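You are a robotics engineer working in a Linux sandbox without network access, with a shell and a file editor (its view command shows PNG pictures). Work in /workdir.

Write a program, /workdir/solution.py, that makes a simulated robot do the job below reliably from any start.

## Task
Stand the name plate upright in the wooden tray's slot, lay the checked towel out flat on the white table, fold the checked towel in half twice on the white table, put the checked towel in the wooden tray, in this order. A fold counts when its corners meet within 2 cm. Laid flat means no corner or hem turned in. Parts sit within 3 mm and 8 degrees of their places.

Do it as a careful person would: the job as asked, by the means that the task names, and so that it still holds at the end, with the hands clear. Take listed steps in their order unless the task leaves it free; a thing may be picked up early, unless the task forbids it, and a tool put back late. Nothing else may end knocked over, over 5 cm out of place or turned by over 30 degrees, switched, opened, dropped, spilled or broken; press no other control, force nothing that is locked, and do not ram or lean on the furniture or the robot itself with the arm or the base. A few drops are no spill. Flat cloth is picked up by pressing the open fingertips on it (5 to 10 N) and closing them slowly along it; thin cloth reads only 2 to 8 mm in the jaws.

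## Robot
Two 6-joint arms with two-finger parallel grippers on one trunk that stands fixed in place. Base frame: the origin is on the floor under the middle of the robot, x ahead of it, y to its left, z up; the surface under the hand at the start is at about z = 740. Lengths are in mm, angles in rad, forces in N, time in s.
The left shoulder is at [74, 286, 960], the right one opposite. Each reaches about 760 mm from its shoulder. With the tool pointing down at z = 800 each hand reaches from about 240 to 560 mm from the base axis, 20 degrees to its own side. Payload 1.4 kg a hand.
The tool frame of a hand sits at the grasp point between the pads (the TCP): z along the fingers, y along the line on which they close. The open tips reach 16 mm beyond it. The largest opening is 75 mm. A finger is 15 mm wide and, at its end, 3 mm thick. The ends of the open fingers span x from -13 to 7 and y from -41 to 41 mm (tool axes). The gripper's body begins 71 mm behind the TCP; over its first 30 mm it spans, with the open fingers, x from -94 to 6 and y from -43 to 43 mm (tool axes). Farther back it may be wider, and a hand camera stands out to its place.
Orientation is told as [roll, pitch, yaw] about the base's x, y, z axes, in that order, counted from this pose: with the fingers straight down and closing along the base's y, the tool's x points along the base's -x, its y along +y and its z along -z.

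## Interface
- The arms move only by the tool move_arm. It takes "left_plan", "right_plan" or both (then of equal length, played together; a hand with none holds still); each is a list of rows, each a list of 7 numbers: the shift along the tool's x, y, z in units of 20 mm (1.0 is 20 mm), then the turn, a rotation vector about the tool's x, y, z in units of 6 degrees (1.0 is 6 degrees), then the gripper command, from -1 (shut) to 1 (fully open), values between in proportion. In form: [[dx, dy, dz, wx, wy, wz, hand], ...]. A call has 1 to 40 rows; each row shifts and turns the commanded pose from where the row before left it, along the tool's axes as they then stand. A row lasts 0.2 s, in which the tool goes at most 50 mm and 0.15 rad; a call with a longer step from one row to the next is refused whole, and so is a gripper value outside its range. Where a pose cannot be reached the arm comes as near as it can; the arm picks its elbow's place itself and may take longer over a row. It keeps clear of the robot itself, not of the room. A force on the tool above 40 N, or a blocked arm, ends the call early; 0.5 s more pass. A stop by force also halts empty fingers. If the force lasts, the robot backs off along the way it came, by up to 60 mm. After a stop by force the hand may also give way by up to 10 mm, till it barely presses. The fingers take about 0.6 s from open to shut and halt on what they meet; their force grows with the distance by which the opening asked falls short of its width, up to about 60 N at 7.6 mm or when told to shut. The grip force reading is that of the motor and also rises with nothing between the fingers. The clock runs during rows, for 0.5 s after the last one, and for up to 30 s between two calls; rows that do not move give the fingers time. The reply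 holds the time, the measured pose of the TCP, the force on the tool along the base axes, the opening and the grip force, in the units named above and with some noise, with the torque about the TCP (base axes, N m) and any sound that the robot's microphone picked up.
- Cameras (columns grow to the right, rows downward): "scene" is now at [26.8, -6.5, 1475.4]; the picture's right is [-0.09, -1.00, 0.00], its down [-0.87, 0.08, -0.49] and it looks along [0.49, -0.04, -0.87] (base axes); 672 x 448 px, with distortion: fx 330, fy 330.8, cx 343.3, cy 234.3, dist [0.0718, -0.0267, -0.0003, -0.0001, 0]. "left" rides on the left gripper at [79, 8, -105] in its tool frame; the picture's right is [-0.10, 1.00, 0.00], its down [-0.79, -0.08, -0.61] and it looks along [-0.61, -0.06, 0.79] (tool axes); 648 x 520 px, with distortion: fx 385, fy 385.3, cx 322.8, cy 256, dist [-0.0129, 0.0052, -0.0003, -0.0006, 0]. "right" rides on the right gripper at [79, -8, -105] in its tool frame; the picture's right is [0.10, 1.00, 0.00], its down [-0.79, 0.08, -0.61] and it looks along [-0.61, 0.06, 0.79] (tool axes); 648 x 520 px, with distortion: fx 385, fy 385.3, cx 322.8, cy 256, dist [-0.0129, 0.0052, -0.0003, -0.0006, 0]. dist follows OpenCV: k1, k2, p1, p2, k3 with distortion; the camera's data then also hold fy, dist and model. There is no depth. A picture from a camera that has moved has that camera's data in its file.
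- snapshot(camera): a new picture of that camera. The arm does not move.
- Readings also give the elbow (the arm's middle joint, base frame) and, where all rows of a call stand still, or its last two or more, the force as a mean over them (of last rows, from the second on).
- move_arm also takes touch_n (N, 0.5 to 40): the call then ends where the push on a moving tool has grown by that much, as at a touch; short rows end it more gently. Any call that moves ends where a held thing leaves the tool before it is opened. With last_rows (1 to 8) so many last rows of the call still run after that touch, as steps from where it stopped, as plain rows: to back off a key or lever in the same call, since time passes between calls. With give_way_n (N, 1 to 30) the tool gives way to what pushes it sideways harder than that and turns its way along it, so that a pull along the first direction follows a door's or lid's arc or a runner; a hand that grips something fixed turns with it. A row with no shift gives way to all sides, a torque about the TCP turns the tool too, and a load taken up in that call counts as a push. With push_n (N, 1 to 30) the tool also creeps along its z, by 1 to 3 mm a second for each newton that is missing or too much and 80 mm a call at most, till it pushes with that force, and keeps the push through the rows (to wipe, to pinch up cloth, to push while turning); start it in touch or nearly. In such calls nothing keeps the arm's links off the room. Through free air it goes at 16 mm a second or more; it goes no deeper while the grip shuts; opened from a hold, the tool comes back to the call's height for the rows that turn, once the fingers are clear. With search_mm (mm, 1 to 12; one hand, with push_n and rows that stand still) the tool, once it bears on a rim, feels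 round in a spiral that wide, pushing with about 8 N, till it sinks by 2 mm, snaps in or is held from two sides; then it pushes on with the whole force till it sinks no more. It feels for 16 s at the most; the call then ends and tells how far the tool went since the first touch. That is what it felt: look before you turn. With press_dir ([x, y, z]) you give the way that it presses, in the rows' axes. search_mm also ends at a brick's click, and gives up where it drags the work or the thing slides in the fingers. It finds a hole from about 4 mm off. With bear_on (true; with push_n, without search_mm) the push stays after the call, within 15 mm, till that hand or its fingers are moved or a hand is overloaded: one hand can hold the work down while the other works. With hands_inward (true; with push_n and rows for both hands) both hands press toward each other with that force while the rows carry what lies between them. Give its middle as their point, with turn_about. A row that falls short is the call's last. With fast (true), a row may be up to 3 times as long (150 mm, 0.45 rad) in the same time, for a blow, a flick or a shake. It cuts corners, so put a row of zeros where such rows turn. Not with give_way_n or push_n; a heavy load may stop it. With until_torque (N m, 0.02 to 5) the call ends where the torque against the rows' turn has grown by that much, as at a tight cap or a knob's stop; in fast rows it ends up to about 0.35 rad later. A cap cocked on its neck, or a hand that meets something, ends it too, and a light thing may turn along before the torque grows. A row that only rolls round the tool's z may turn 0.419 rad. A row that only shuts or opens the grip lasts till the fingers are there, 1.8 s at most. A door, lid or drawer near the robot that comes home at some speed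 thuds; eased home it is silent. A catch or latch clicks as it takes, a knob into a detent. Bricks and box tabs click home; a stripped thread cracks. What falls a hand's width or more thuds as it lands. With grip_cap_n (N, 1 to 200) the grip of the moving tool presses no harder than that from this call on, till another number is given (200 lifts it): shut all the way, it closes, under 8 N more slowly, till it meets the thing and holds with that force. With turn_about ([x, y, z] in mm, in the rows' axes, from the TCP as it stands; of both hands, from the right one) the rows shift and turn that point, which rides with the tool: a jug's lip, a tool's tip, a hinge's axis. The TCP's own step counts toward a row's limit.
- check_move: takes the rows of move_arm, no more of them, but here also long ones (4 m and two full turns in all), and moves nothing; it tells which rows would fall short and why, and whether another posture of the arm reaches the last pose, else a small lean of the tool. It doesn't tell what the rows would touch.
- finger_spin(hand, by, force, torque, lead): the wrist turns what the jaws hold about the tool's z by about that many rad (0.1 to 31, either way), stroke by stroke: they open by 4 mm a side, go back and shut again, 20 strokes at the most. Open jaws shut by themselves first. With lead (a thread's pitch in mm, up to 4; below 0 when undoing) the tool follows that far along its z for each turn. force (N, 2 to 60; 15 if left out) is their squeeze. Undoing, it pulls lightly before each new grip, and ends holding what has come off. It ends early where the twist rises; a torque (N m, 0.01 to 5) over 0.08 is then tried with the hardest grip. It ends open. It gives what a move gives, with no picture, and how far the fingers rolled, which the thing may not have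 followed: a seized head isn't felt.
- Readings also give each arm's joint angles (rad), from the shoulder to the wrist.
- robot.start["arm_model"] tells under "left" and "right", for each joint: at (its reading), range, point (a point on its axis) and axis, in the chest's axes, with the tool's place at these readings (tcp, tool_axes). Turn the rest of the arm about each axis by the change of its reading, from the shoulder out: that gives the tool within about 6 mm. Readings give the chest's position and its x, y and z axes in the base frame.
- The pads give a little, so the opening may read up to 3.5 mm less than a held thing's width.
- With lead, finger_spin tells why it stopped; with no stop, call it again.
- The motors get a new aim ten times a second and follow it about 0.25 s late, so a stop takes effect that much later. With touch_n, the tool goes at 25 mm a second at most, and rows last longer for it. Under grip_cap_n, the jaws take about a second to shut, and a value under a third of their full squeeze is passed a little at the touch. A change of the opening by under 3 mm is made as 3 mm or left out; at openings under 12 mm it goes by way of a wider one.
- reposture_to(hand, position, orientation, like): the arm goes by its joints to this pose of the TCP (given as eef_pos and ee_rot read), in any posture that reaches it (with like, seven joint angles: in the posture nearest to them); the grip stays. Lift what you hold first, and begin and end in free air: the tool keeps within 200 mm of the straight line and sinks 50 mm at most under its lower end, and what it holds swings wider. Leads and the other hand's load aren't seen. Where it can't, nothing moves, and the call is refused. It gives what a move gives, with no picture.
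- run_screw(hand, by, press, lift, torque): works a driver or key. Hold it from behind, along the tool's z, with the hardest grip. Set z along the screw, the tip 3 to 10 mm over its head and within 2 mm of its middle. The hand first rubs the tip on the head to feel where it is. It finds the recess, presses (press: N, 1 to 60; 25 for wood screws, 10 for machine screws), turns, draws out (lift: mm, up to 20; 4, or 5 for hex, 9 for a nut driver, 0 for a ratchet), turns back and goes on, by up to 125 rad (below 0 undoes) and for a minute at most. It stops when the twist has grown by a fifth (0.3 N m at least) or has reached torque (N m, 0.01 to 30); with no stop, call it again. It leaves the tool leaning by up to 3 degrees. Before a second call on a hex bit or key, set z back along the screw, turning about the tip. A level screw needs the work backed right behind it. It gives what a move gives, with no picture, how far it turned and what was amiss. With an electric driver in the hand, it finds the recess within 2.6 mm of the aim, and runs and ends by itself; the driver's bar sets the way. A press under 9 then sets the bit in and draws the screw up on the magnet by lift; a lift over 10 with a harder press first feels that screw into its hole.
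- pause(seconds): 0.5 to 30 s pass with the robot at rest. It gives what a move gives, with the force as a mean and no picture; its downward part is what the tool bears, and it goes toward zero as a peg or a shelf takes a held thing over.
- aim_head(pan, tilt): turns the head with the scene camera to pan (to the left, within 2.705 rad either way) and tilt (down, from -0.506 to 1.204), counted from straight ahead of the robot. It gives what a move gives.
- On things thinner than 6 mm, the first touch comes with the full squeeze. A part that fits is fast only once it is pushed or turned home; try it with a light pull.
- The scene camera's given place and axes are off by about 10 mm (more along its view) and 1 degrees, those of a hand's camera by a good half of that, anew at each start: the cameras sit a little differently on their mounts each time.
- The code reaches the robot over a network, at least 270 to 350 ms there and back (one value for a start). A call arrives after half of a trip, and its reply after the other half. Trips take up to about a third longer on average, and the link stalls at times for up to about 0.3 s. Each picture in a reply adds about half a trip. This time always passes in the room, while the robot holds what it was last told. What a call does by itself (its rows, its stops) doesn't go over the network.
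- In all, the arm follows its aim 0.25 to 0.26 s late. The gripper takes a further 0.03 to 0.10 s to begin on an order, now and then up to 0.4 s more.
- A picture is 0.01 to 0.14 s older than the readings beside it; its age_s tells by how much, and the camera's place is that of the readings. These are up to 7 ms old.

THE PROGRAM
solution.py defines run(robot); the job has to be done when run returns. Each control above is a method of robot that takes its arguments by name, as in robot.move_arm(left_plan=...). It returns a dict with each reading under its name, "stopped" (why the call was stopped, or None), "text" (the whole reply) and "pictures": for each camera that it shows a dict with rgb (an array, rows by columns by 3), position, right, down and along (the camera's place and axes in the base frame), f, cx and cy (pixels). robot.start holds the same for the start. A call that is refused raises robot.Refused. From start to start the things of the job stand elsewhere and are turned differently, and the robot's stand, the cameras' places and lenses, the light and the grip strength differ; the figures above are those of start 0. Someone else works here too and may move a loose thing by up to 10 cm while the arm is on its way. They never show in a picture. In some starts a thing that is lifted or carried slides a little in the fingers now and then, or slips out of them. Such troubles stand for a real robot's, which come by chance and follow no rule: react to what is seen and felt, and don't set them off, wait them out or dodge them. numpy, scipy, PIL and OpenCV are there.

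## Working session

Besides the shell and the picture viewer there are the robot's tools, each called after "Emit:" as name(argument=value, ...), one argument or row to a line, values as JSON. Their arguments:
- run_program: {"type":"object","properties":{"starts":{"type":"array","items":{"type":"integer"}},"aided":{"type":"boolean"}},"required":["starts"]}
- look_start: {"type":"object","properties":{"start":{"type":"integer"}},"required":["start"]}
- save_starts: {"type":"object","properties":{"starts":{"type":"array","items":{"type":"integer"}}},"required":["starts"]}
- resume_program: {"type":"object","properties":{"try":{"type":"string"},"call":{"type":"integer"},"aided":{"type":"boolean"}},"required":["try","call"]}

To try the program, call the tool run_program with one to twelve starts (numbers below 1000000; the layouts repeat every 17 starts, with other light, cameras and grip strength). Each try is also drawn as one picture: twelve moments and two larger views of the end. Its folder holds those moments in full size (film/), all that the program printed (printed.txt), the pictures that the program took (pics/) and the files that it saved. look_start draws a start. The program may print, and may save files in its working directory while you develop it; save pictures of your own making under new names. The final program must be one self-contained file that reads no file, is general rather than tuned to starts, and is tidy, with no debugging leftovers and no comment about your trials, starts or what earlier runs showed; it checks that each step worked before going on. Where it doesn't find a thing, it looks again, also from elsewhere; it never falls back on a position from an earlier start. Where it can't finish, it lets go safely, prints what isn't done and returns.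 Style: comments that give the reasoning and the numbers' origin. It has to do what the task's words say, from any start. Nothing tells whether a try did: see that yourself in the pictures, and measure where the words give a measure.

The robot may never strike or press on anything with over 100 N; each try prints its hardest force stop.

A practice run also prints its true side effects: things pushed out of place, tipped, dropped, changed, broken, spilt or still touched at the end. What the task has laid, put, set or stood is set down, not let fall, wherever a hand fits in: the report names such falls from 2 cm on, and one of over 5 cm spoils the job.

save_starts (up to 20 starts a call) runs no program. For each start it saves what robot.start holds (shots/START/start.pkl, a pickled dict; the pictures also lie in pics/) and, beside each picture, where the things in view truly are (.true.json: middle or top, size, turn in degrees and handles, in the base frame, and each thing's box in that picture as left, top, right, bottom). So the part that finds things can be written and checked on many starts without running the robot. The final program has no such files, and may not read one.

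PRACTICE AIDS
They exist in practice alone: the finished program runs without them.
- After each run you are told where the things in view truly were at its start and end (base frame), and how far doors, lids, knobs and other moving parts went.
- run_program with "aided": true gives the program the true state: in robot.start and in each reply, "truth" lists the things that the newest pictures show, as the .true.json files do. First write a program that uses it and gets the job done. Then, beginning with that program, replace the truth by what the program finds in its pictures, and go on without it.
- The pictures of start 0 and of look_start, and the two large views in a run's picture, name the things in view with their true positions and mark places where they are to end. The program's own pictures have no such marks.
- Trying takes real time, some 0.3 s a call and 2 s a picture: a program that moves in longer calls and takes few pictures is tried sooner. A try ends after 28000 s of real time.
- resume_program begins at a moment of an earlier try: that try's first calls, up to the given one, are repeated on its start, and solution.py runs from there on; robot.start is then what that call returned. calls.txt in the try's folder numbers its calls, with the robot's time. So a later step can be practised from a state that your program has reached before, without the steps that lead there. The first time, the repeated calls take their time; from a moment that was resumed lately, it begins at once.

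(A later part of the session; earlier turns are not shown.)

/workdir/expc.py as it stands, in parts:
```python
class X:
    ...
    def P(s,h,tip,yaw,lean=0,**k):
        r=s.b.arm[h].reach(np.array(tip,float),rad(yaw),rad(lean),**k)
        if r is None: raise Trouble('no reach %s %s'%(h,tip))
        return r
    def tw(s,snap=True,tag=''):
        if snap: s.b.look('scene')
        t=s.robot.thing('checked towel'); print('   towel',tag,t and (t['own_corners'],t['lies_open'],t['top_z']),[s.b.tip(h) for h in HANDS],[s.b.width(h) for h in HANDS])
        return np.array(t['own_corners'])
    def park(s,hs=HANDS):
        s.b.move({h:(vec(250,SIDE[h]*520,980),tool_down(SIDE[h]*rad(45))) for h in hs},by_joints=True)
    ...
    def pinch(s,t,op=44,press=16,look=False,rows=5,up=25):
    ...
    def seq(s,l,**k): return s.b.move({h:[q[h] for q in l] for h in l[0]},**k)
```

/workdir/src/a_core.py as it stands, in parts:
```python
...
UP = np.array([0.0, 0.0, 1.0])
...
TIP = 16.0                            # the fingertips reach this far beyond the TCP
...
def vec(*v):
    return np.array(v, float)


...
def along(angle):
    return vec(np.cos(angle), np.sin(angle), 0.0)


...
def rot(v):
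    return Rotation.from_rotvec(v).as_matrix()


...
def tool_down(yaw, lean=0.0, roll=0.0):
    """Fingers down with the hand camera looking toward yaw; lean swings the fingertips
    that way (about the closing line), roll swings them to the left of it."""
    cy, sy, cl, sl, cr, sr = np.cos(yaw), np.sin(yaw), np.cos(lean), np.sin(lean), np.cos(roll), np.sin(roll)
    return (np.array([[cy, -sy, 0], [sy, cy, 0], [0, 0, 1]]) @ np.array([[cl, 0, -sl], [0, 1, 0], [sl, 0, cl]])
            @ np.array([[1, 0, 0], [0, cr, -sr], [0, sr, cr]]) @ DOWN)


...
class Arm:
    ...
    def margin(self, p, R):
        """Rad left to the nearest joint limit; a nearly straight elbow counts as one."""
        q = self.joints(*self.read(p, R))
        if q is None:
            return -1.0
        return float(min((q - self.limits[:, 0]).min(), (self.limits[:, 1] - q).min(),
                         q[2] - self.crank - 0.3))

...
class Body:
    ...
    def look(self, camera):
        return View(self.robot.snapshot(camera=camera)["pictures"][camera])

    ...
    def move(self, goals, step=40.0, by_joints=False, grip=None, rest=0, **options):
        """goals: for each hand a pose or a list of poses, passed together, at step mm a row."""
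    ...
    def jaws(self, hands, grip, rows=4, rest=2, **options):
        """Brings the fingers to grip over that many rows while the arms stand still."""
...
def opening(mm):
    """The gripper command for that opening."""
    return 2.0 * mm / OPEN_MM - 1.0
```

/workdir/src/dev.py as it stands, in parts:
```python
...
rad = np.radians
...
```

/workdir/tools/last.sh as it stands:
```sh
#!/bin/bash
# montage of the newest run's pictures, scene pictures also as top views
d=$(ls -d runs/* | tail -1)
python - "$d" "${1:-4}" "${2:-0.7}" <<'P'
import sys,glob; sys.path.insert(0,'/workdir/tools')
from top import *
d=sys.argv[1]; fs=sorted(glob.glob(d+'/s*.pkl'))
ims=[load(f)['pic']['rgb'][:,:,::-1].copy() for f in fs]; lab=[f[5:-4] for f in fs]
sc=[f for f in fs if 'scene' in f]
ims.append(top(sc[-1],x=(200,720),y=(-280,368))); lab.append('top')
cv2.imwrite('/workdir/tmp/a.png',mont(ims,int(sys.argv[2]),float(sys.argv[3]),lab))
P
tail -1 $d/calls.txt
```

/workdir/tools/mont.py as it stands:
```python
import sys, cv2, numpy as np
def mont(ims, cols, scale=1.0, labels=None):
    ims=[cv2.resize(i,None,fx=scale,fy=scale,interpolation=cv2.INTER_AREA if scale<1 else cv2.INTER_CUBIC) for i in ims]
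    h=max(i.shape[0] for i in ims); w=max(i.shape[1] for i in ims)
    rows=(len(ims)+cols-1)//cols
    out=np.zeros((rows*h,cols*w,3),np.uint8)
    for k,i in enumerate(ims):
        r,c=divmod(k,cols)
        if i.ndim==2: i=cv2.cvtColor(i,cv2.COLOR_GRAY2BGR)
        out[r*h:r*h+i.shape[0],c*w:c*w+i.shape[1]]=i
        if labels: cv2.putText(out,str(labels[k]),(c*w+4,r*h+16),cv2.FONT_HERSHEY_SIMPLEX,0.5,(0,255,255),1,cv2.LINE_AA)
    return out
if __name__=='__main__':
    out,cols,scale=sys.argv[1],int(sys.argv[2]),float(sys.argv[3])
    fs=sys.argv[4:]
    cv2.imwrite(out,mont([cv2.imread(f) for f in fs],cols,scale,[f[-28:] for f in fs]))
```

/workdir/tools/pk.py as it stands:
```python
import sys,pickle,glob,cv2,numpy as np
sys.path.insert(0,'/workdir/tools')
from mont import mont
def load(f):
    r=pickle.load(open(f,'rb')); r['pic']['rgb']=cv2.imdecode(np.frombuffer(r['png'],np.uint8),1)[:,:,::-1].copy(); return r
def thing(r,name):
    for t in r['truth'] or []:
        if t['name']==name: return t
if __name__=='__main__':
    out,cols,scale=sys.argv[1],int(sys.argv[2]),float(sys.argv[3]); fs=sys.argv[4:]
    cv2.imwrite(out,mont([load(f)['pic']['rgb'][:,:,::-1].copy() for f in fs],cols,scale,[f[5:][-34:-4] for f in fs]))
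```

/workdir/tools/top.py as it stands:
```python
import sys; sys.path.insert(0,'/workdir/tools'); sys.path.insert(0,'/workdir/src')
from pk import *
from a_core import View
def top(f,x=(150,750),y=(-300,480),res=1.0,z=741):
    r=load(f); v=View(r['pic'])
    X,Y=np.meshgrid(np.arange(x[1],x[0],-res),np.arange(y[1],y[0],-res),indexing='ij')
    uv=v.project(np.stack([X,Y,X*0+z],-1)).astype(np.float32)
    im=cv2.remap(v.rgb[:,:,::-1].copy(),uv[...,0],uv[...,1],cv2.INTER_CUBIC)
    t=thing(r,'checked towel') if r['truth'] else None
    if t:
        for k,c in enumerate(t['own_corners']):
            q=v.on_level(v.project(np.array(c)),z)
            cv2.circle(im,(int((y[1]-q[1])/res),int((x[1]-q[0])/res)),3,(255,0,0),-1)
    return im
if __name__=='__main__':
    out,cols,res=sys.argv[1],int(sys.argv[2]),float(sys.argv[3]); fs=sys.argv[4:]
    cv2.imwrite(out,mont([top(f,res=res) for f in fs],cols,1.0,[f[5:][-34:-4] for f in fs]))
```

View /workdir/tmp/a.png

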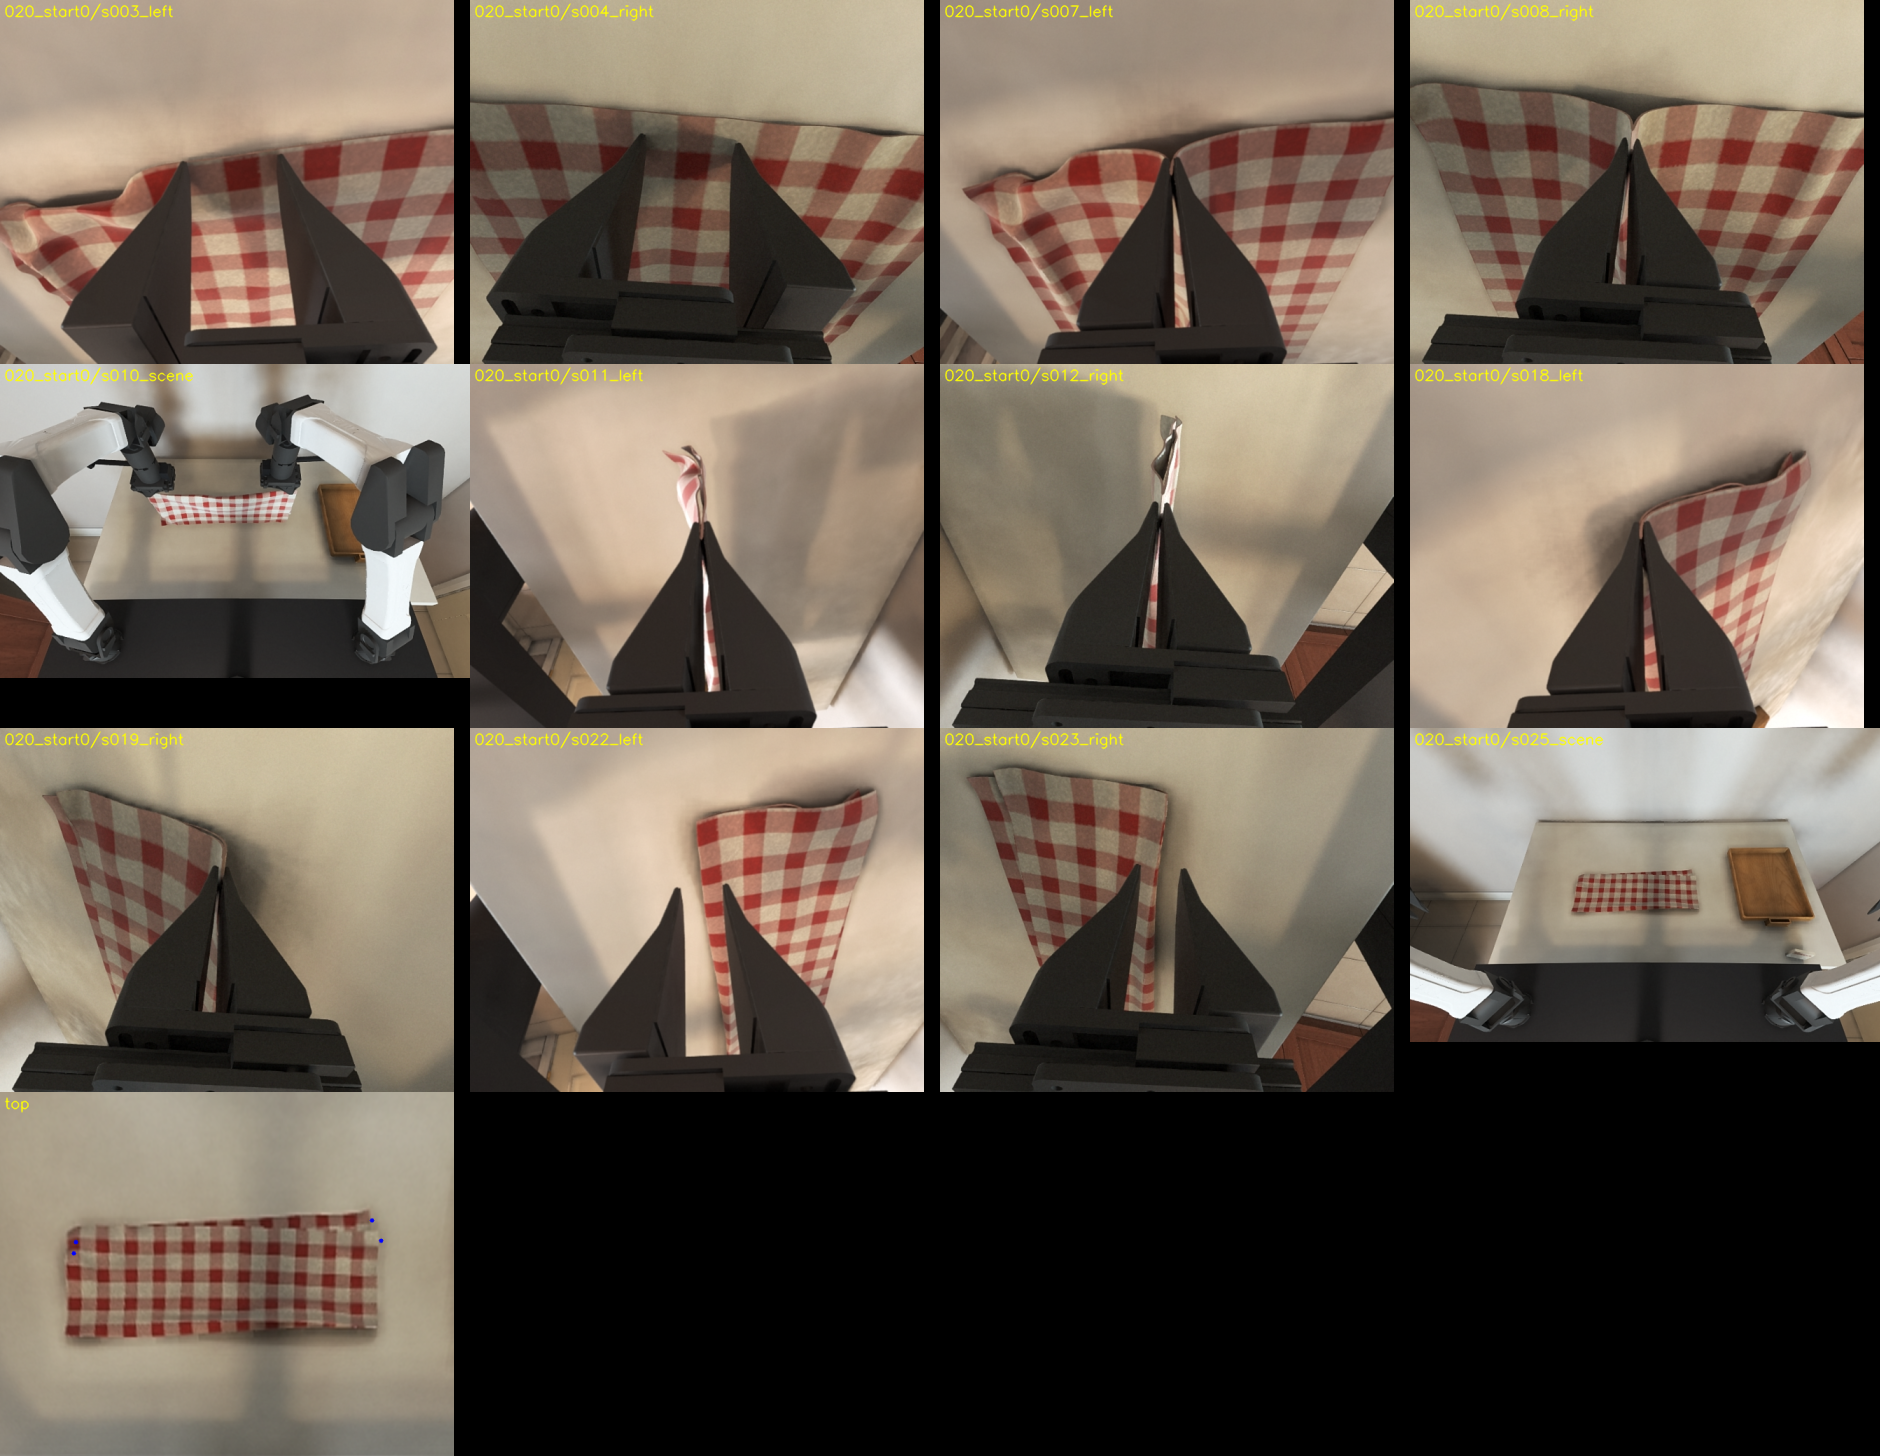

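```bash
cd /workdir
cat > exp.py <<'E'
def run(robot):
    x=X(robot); b=x.b; x.robot.v=False
    h='right'
    def one(xx,y,z,lean=0):
        R=rot(vec(0,-rad(lean),0))@tool_down(rad(90)); p=vec(xx,y,z)-TIP*R[:,2]
        if b.arm[h].margin(p,R)<0.05: print('margin',h,xx,z,lean,b.arm[h].margin(p,R))
        return {h:(p,R)}
    x.pinch({h:((436,46),0)},look=True)
    b.move({h:x.P(h,(436,30,860),0)},step=20); x.tw(False)
    b.move({h:x.P(h,(436,0,990),0,15)},step=20,rest=2); x.tw(); b.look(h)
    x.seq([one(480,-80,990,20)],step=20)
    for q in [one(640,-80,985,40),one(600,-80,930,35),one(510,-80,840,30),one(430,-80,780,30),one(360,-80,750,30)]:
        b.move(q,step=20); x.tw(False)
    b.look(h)
    b.jaws([h],opening(20),rows=3); x.tw(False)
    x.seq([one(335,-80,785,30),one(335,-80,830,10)],step=12); x.tw(False)
    b.look(h)
    x.park(); x.tw()
    x.pinch({h:((378,-80),90)},look=True)
    x.seq([one(400,-80,830,0),one(460,-80,920,10),one(480,-80,1010,25)],step=20); x.tw()
    for q in [one(600,-420,1020,35),one(590,-420,960,35),one(510,-420,860,30),one(430,-420,795,25),one(365,-420,760,20)]:
        b.move(q,step=20); x.tw(False)
    b.jaws([h],opening(14),rows=3); x.tw(False)
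    x.seq([one(355,-420,795,20),one(355,-420,850,10)],step=12); x.tw(False)
    b.look(h)
    x.park(); x.tw()
E
cat src/a_core.py src/dev.py expc.py exp.py > solution.py
```

```text
(no output)
```

Emit:
resume_program(
  try="runs/020_start0",
  call=145,
  aided=true,
)

```text
start 0: the program ran to its end; ended at 367 s after 40 calls; force stops 0; side effects: none; picture: runs/021_start0/film.png
truly, at the start (base frame, mm): name plate middle [210.0, -448.0, 768.0], turned -102.0 degrees; checked towel middle [447.0, 238.0, 759.0], its own corners [[408.0, 245.0, 741.0], [339.0, 164.0, 770.0], [445.0, 144.0, 741.0], [608.0, 287.0, 741.0]], 30% lying open; white table top [480.0, -55.0, 740.0], turned -90.0 degrees; linen tray top [470.0, -420.0, 746.0], turned -90.0 degrees; wooden tray middle [461.0, -420.0, 755.0], turned -90.0 degrees
truly, at the end (base frame, mm): name plate middle [210.0, -448.0, 768.0], turned -102.0 degrees; checked towel middle [411.0, -410.0, 756.0], its own corners [[497.0, -315.0, 752.0], [500.0, -345.0, 766.0], [510.0, -332.0, 753.0], [502.0, -359.0, 751.0]], 23% lying open; white table top [480.0, -55.0, 740.0], turned -90.0 degrees; linen tray top [470.0, -420.0, 746.0], turned -90.0 degrees; wooden tray middle [461.0, -420.0, 755.0], turned -90.0 degrees
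0, 741.0]], 0.26, 782.0) [array([249.6, 518.5, 963.6]), array([334.2, -82.5, 762.4])] [20.1, 2.7]
   towel  ([[544.0, -17.0, 747.0], [544.0, -53.0, 757.0], [518.0, -43.0, 741.0], [543.0, -76.0, 741.0]], 0.26, 779.0) [array([249.6, 518.6, 963.6]), array([333.4, -82.2, 762. ])] [20.1, 20.1]
   towel  ([[544.0, -17.0, 747.0], [544.0, -53.0, 757.0], [518.0, -43.0, 741.0], [543.0, -76.0, 741.0]], 0.27, 775.0) [array([249.6, 518.6, 963.6]), array([308.8, -82.6, 843.2])] [20.1, 20.1]
   towel  ([[544.0, -17.0, 747.0], [544.0, -53.0, 757.0], [518.0, -43.0, 741.0], [543.0, -76.0, 741.0]], 0.27, 775.0) [array([250.3, 522.3, 966. ]), array([ 226.9, -520.6,  979.4])] [20.1, 20.1]
pinch right [378. -80. 756.] [ 0.  0. 90.]
   towel  ([[487.0, 6.0, 848.0], [497.0, -14.0, 854.0], [478.0, -5.0, 821.0], [466.0, -21.0, 834.0]], 0.09, 1043.0) [array([250. , 522.1, 965.9]), array([ 458.7,  -83.3, 1011.5])] [20.1, 4.2]
   towel  ([[603.0, -334.0, 859.0], [607.0, -349.0, 865.0], [593.0, -340.0, 829.0], [581.0, -358.0, 844.0]], 0.09, 1050.0) [array([250. , 522.1, 965.9]), array([ 574.5, -421.9, 1020.1])] [20.1, 4.2]
   towel  ([[589.0, -331.0, 797.0], [593.0, -348.0, 802.0], [579.0, -338.0, 766.0], [568.0, -356.0, 783.0]], 0.08, 988.0) [array([250. , 522. , 965.9]), array([ 563.7, -422. ,  958.7])] [20.1, 4.2]
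   towel  ([[531.0, -315.0, 751.0], [556.0, -342.0, 761.0], [546.0, -332.0, 748.0], [540.0, -358.0, 749.0]], 0.15, 897.0) [array([250. , 522. , 965.9]), array([ 481.9, -422.9,  865.3])] [20.1, 4.2]
   towel  ([[538.0, -315.0, 752.0], [556.0, -347.0, 761.0], [548.0, -333.0, 750.0], [540.0, -359.0, 749.0]], 0.22, 838.0) [array([249.9, 522. , 965.9]), array([ 400.1, -420.7,  804.7])] [20.1, 4.2]
   towel  ([[496.0, -315.0, 752.0], [502.0, -344.0, 765.0], [509.0, -332.0, 755.0], [502.0, -358.0, 752.0]], 0.23, 811.0) [array([249.9, 522. , 965.9]), array([ 338.5, -422.8,  773.6])] [20.1, 4.2]
   towel  ([[496.0, -315.0, 752.0], [501.0, -345.0, 765.0], [509.0, -332.0, 755.0], [502.0, -358.0, 751.0]], 0.23, 804.0) [array([249.8, 522. , 965.9]), array([ 336.3, -422.3,  773.2])] [20.1, 14.1]
   towel  ([[497.0, -315.0, 752.0], [500.0, -345.0, 766.0], [510.0, -332.0, 753.0], [502.0, -359.0, 751.0]], 0.23, 803.0) [array([249.8, 522. , 965.9]), array([ 327.6, -423.7,  864. ])] [20.1, 14.1]
   towel  ([[497.0, -315.0, 752.0], [500.0, -345.0, 766.0], [510.0, -332.0, 753.0], [502.0, -359.0, 751.0]], 0.23, 803.0) [array([249.7, 522.1, 965.9]), array([ 228.1, -520.2,  981.6])] [20.1, 14.1]
```

```bash
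cd /workdir && tools/last.sh 4 0.7
```

```text
185 366.5 s snapshot
```

View /workdir/tmp/a.png

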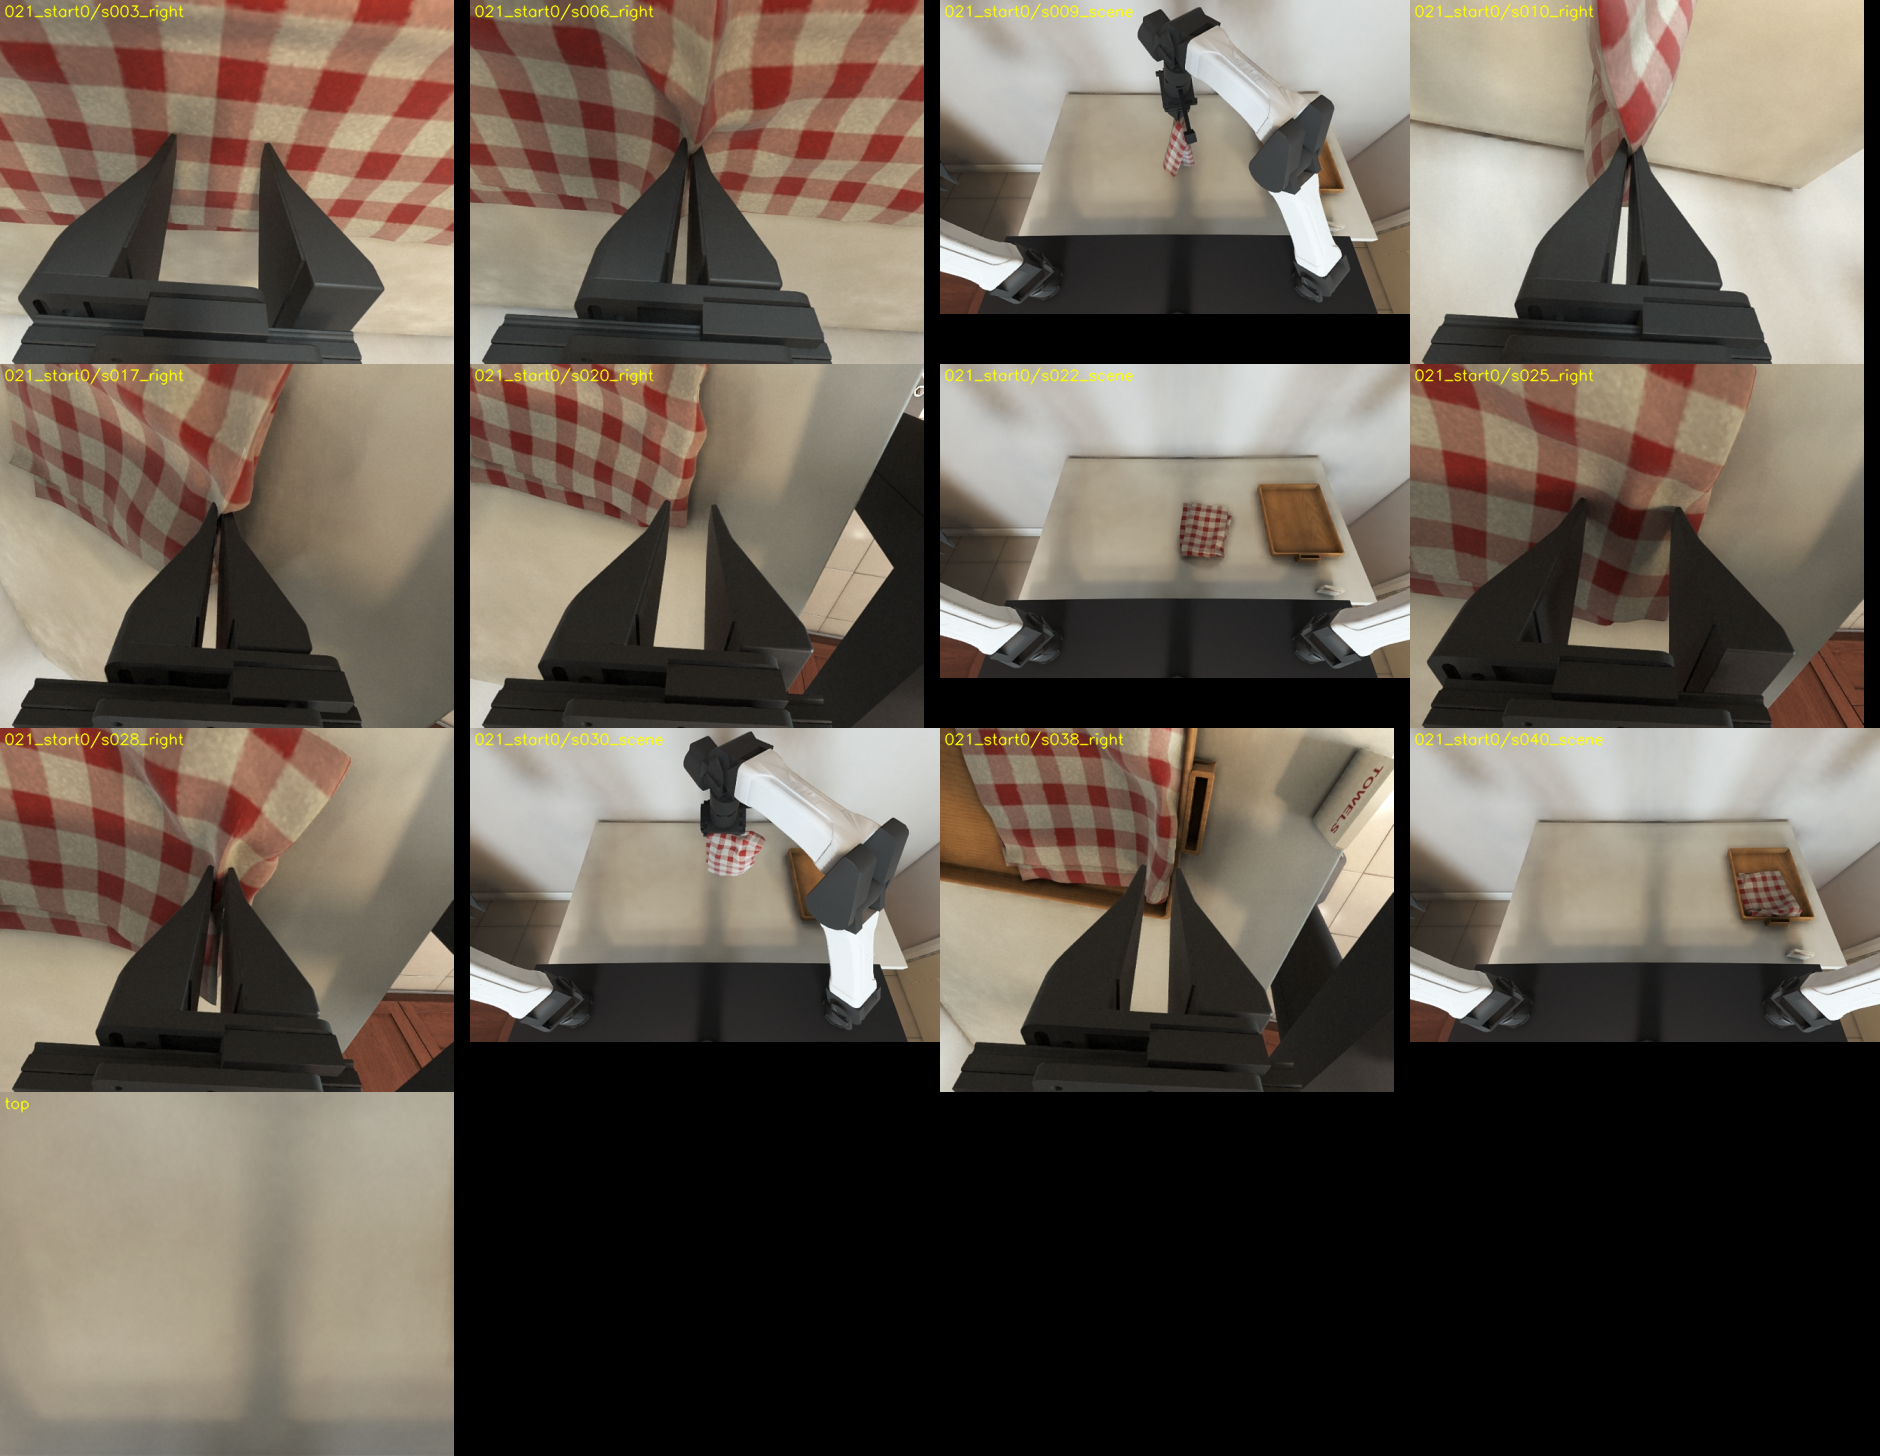

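```bash
cd /workdir && cut -c1-250 runs/021_start0/printed.txt | head -14; python tools/top.py tmp/b.png 1 0.6 runs/021_start0/s022*.pkl
```

```text
pinch right [433.2  46.  755.8] [  0. -10.   0.]
   towel  ([[524.0, -93.0, 748.0], [491.0, -103.0, 756.0], [490.0, 165.0, 741.0], [475.0, 169.0, 741.0]], 0.32, 875.0) [array([249.5, 518.3, 963.4]), array([439.4,  29.5, 858.7])] [20.1, 2.7]
   towel  ([[520.0, -27.0, 785.0], [491.0, -30.0, 785.0], [484.0, 2.0, 784.0], [456.0, 5.0, 772.0]], 0.08, 999.0) [array([249.5, 518.3, 963.4]), array([439. ,   0.3, 985.7])] [20.1, 2.7]
margin right 640 985 40 -1.0
   towel  ([[649.0, -40.0, 777.0], [636.0, -73.0, 786.0], [618.0, -63.0, 779.0], [605.0, -89.0, 778.0]], 0.08, 1005.0) [array([249.6, 518.4, 963.5]), array([615.2, -80.7, 987.1])] [20.1, 2.7]
   towel  ([[628.0, -43.0, 741.0], [617.0, -80.0, 751.0], [588.0, -73.0, 742.0], [585.0, -102.0, 741.0]], 0.08, 948.0) [array([249.5, 518.5, 963.5]), array([577.6, -85.6, 930. ])] [20.1, 2.7]
   towel  ([[622.0, -37.0, 747.0], [612.0, -71.0, 757.0], [572.0, -47.0, 741.0], [589.0, -98.0, 741.0]], 0.17, 865.0) [array([249.6, 518.5, 963.6]), array([485.9, -83.5, 845.2])] [20.1, 2.7]
   towel  ([[598.0, -21.0, 747.0], [597.0, -54.0, 755.0], [566.0, -45.0, 741.0], [582.0, -87.0, 741.0]], 0.24, 809.0) [array([249.6, 518.5, 963.6]), array([404.1, -82.5, 788.6])] [20.1, 2.7]
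   towel  ([[544.0, -17.0, 746.0], [543.0, -53.0, 757.0], [518.0, -42.0, 741.0], [543.0, -76.0, 741.0]], 0.26, 782.0) [array([249.6, 518.5, 963.6]), array([334.2, -82.5, 762.4])] [20.1, 2.7]
   towel  ([[544.0, -17.0, 747.0], [544.0, -53.0, 757.0], [518.0, -43.0, 741.0], [543.0, -76.0, 741.0]], 0.26, 779.0) [array([249.6, 518.6, 963.6]), array([333.4, -82.2, 762. ])] [20.1, 20.1]
   towel  ([[544.0, -17.0, 747.0], [544.0, -53.0, 757.0], [518.0, -43.0, 741.0], [543.0, -76.0, 741.0]], 0.27, 775.0) [array([249.6, 518.6, 963.6]), array([308.8, -82.6, 843.2])] [20.1, 20.1]
   towel  ([[544.0, -17.0, 747.0], [544.0, -53.0, 757.0], [518.0, -43.0, 741.0], [543.0, -76.0, 741.0]], 0.27, 775.0) [array([250.3, 522.3, 966. ]), array([ 226.9, -520.6,  979.4])] [20.1, 20.1]
pinch right [378. -80. 756.] [ 0.  0. 90.]
   towel  ([[487.0, 6.0, 848.0], [497.0, -14.0, 854.0], [478.0, -5.0, 821.0], [466.0, -21.0, 834.0]], 0.09, 1043.0) [array([250. , 522.1, 965.9]), array([ 458.7,  -83.3, 1011.5])] [20.1, 4.2]
```

View /workdir/tmp/b.png

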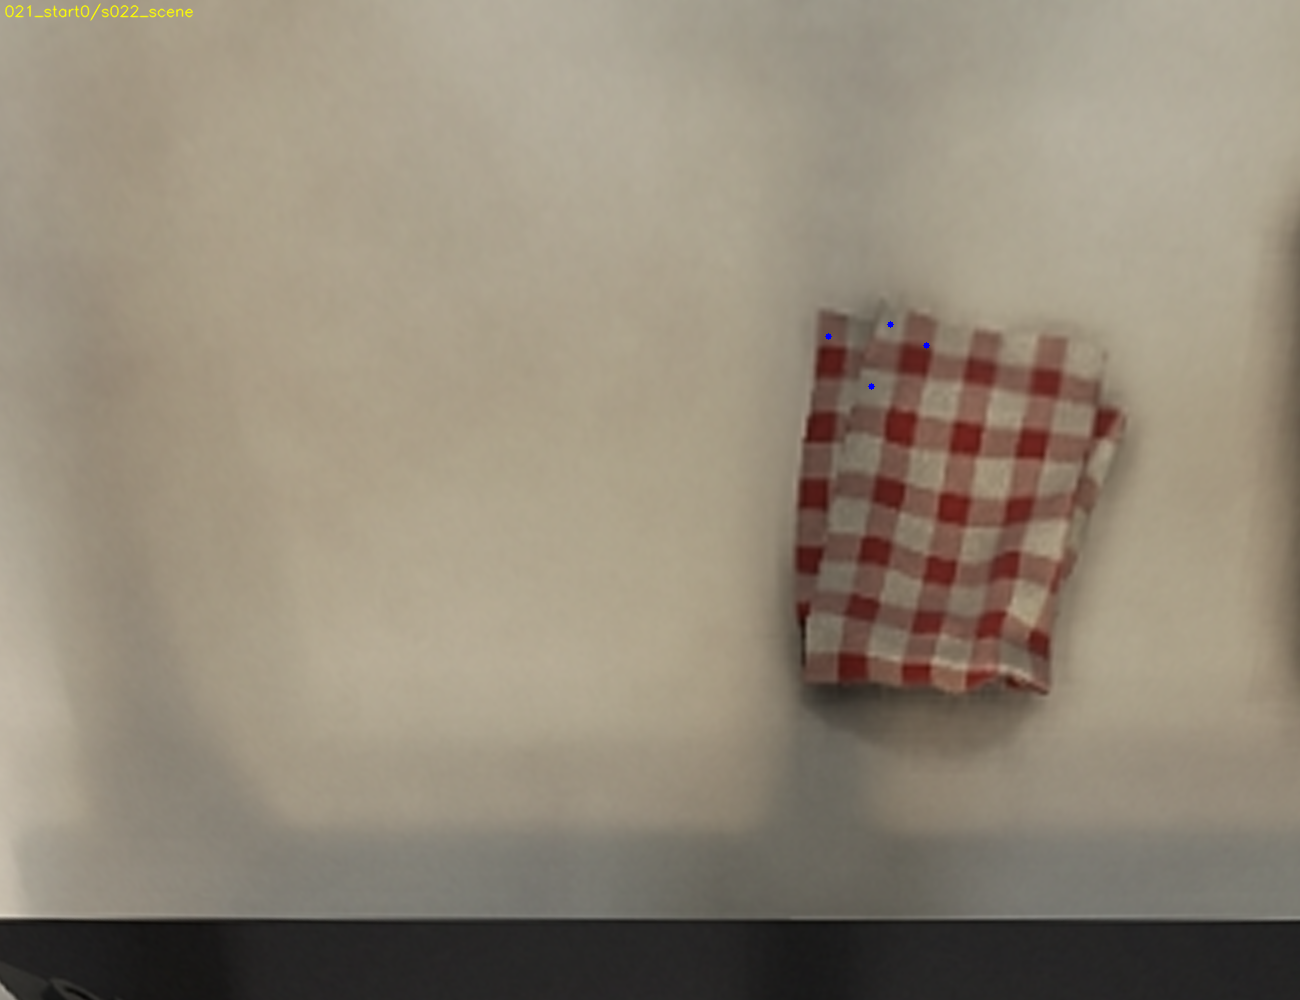

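```bash
cd /workdir
cat > exp.py <<'E'
def run(robot):
    x=X(robot); b=x.b; x.robot.v=False
    h='right'
    c=vec(603,-142,740); d=along(rad(-41))
    b.move({h:x.P(h,c-30*d+UP*40,-41,20)},by_joints=True,grip=-1); b.look(h)
    b.move({h:x.P(h,c-32*d+UP*4,-41,20)},step=6,rest=1); x.tw(False); b.look(h)
    for s,z in((22,4),(14,3),(8,2),(6,-8)):
        b.move({h:x.P(h,c-s*d+UP*z,-41,20)},step=4,rest=1); x.tw(False)
    b.look(h)
    x.robot.pause(seconds=1)
    b.move({h:x.P(h,c-6*d+UP*40,-41,20)},step=8,rest=3); x.tw(False); b.look(h)
    b.move({h:x.P(h,c-6*d-UP*20,-41,20)},step=8,rest=20); x.tw(False); b.look(h)
    b.move({h:x.P(h,c-6*d+UP*40,-41,20)},step=8,rest=3); x.tw(False); b.look(h)
    x.robot.pause(seconds=10); x.tw(False)
    x.park(); x.tw()
E
cat src/a_core.py src/dev.py expc.py exp.py > solution.py
```

```text
(no output)
```

Emit:
resume_program(
  try="runs/017_start0",
  call=121,
  aided=true,
)

```text
start 0: the program ran to its end; ended at 283 s after 19 calls; force stops 0; side effects: none; picture: runs/022_start0/film.png
truly, at the start (base frame, mm): name plate middle [210.0, -448.0, 768.0], turned -102.0 degrees; checked towel middle [447.0, 238.0, 759.0], its own corners [[408.0, 245.0, 741.0], [339.0, 164.0, 770.0], [445.0, 144.0, 741.0], [608.0, 287.0, 741.0]], 30% lying open; white table top [480.0, -55.0, 740.0], turned -90.0 degrees; linen tray top [470.0, -420.0, 746.0], turned -90.0 degrees; wooden tray middle [461.0, -420.0, 755.0], turned -90.0 degrees
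truly, at the end (base frame, mm): name plate middle [210.0, -448.0, 768.0], turned -102.0 degrees; checked towel middle [434.0, 64.0, 742.0], its own corners [[296.0, -164.0, 741.0], [606.0, -139.0, 752.0], [568.0, 295.0, 741.0], [277.0, 254.0, 760.0]], 97% lying open; white table top [480.0, -55.0, 740.0], turned -90.0 degrees; linen tray top [470.0, -420.0, 746.0], turned -90.0 degrees; wooden tray middle [461.0, -420.0, 755.0], turned -90.0 degrees
   towel  ([[290.0, -157.0, 741.0], [597.0, -138.0, 755.0], [567.0, 295.0, 741.0], [276.0, 254.0, 760.0]], 0.95, 760.0) [array([248.6, 519.8, 965.2]), array([ 587.6, -124.2,  750. ])] [49.8, 0.0]
   towel  ([[290.0, -157.0, 741.0], [601.0, -139.0, 749.0], [567.0, 295.0, 741.0], [276.0, 254.0, 760.0]], 0.95, 760.0) [array([248.6, 519.8, 965.2]), array([ 594.9, -129.3,  747.5])] [49.8, 0.0]
   towel  ([[290.0, -157.0, 741.0], [603.0, -143.0, 742.0], [568.0, 294.0, 741.0], [277.0, 254.0, 760.0]], 0.96, 760.0) [array([248.6, 519.8, 965.3]), array([ 601. , -137.2,  745.2])] [49.8, 0.0]
   towel  ([[290.0, -157.0, 741.0], [603.0, -142.0, 745.0], [568.0, 294.0, 741.0], [277.0, 254.0, 760.0]], 0.96, 760.0) [array([248.6, 519.9, 965.3]), array([ 604.5, -139.2,  747.7])] [49.8, 0.0]
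   towel  ([[291.0, -159.0, 741.0], [607.0, -142.0, 741.0], [568.0, 294.0, 741.0], [277.0, 254.0, 760.0]], 0.96, 760.0) [array([248.6, 519.9, 965.3]), array([ 608.9, -139.6,  744.7])] [49.8, 0.0]
   towel  ([[291.0, -159.0, 741.0], [602.0, -140.0, 752.0], [568.0, 294.0, 741.0], [277.0, 254.0, 760.0]], 0.96, 760.0) [array([248.6, 520. , 965.4]), array([ 603.2, -141.9,  776.6])] [49.8, 0.0]
   towel  ([[296.0, -164.0, 741.0], [613.0, -139.0, 740.0], [568.0, 295.0, 741.0], [277.0, 254.0, 760.0]], 0.97, 760.0) [array([248.5, 520. , 965.4]), array([ 615.5, -138.8,  743.8])] [49.8, 0.0]
   towel  ([[296.0, -164.0, 741.0], [606.0, -139.0, 752.0], [568.0, 295.0, 741.0], [277.0, 254.0, 760.0]], 0.97, 760.0) [array([248.5, 520.1, 965.5]), array([ 604.5, -142.7,  777.5])] [49.8, 0.0]
   towel  ([[296.0, -164.0, 741.0], [606.0, -139.0, 752.0], [568.0, 295.0, 741.0], [277.0, 254.0, 760.0]], 0.97, 760.0) [array([248.5, 520.1, 965.5]), array([ 604.5, -142.7,  777.5])] [49.8, 0.0]
   towel  ([[296.0, -164.0, 741.0], [606.0, -139.0, 752.0], [568.0, 295.0, 741.0], [277.0, 254.0, 760.0]], 0.97, 760.0) [array([249.6, 520.4, 963.5]), array([ 253. , -519.2,  966.1])] [49.8, 0.0]
```

```bash
cd /workdir && tools/last.sh 4 0.7
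```

```text
140 282.2 s snapshot
```

View /workdir/tmp/a.png

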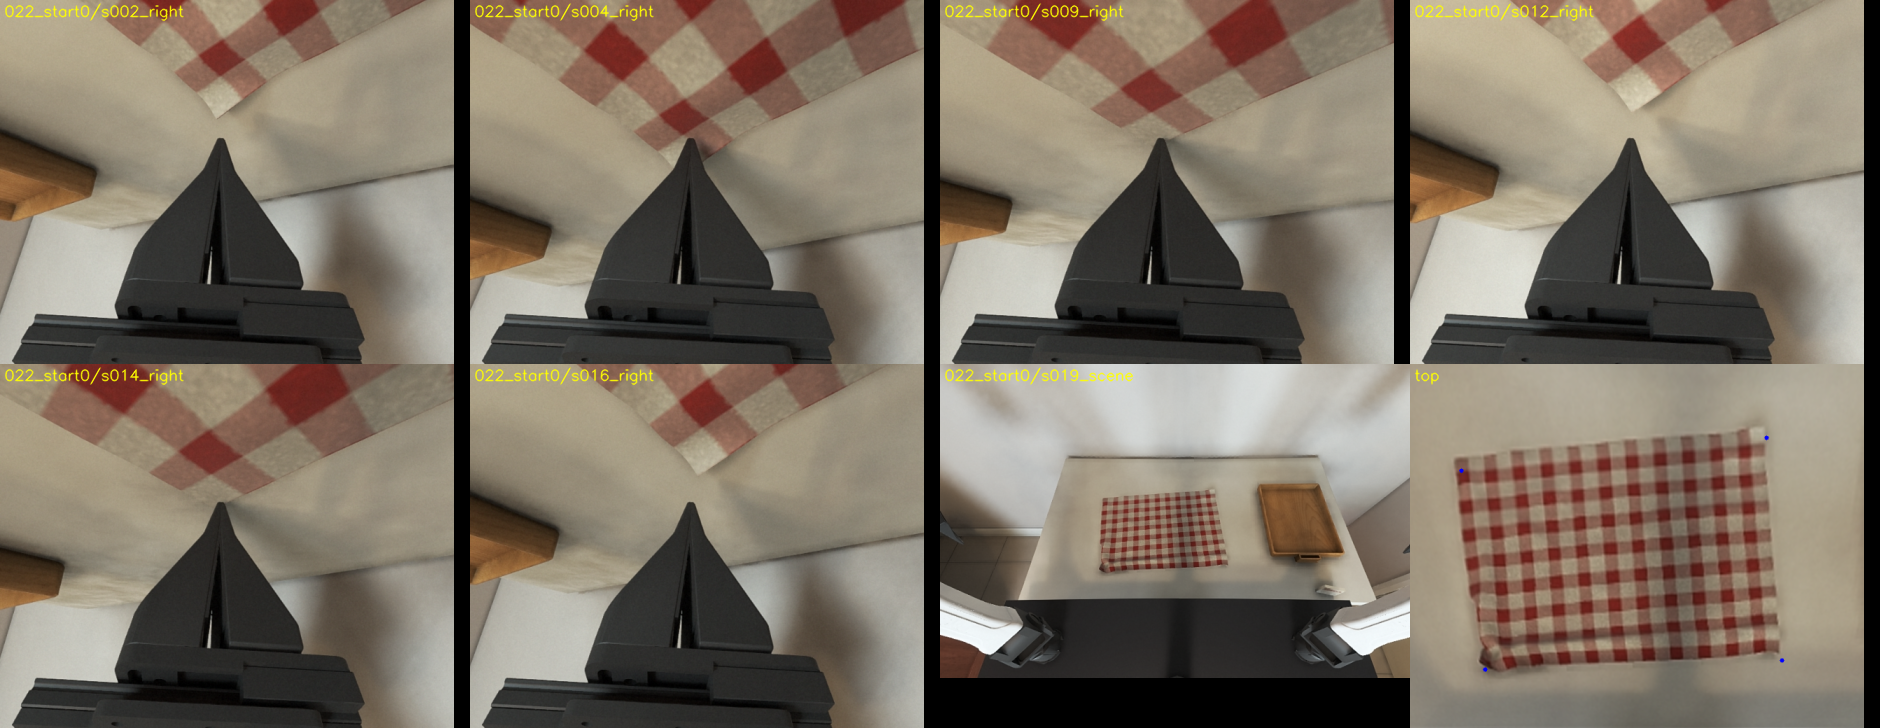

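```bash
cd /workdir
python - <<'E'
import sys; sys.path.insert(0,'/workdir/tools'); sys.path.insert(0,'/workdir/src')
from pk import *
ims=[];lab=[]
for s in (0,5,7,11):
    for f in ('s003_scene','s007_left','s012_right'):
        r=load(f'runs/010_start{s}/{f}.pkl'); g=cv2.GaussianBlur(r['pic']['rgb'].astype(np.float32),(0,0),0.8)+4
        w=np.log(g[...,1]/g[...,2])
        ims.append(cv2.applyColorMap(np.clip(w*255,0,255).astype(np.uint8),cv2.COLORMAP_JET)); lab.append(f'{s} {f}')
cv2.imwrite('tmp/a.png',mont(ims,3,0.7,lab))
ims=[]
for s in (0,5,7,11):
    ims.append(load(f'runs/010_start{s}/s018_right.pkl')['pic']['rgb'][0:260,200:460,::-1].copy())
    ims.append(load(f'runs/010_start{s}/s012_right.pkl')['pic']['rgb'][0:130,150:410,::-1].copy())
cv2.imwrite('tmp/b.png',mont(ims[0::2]+ims[1::2],4,1.9))
E
```

```text
(no output)
```

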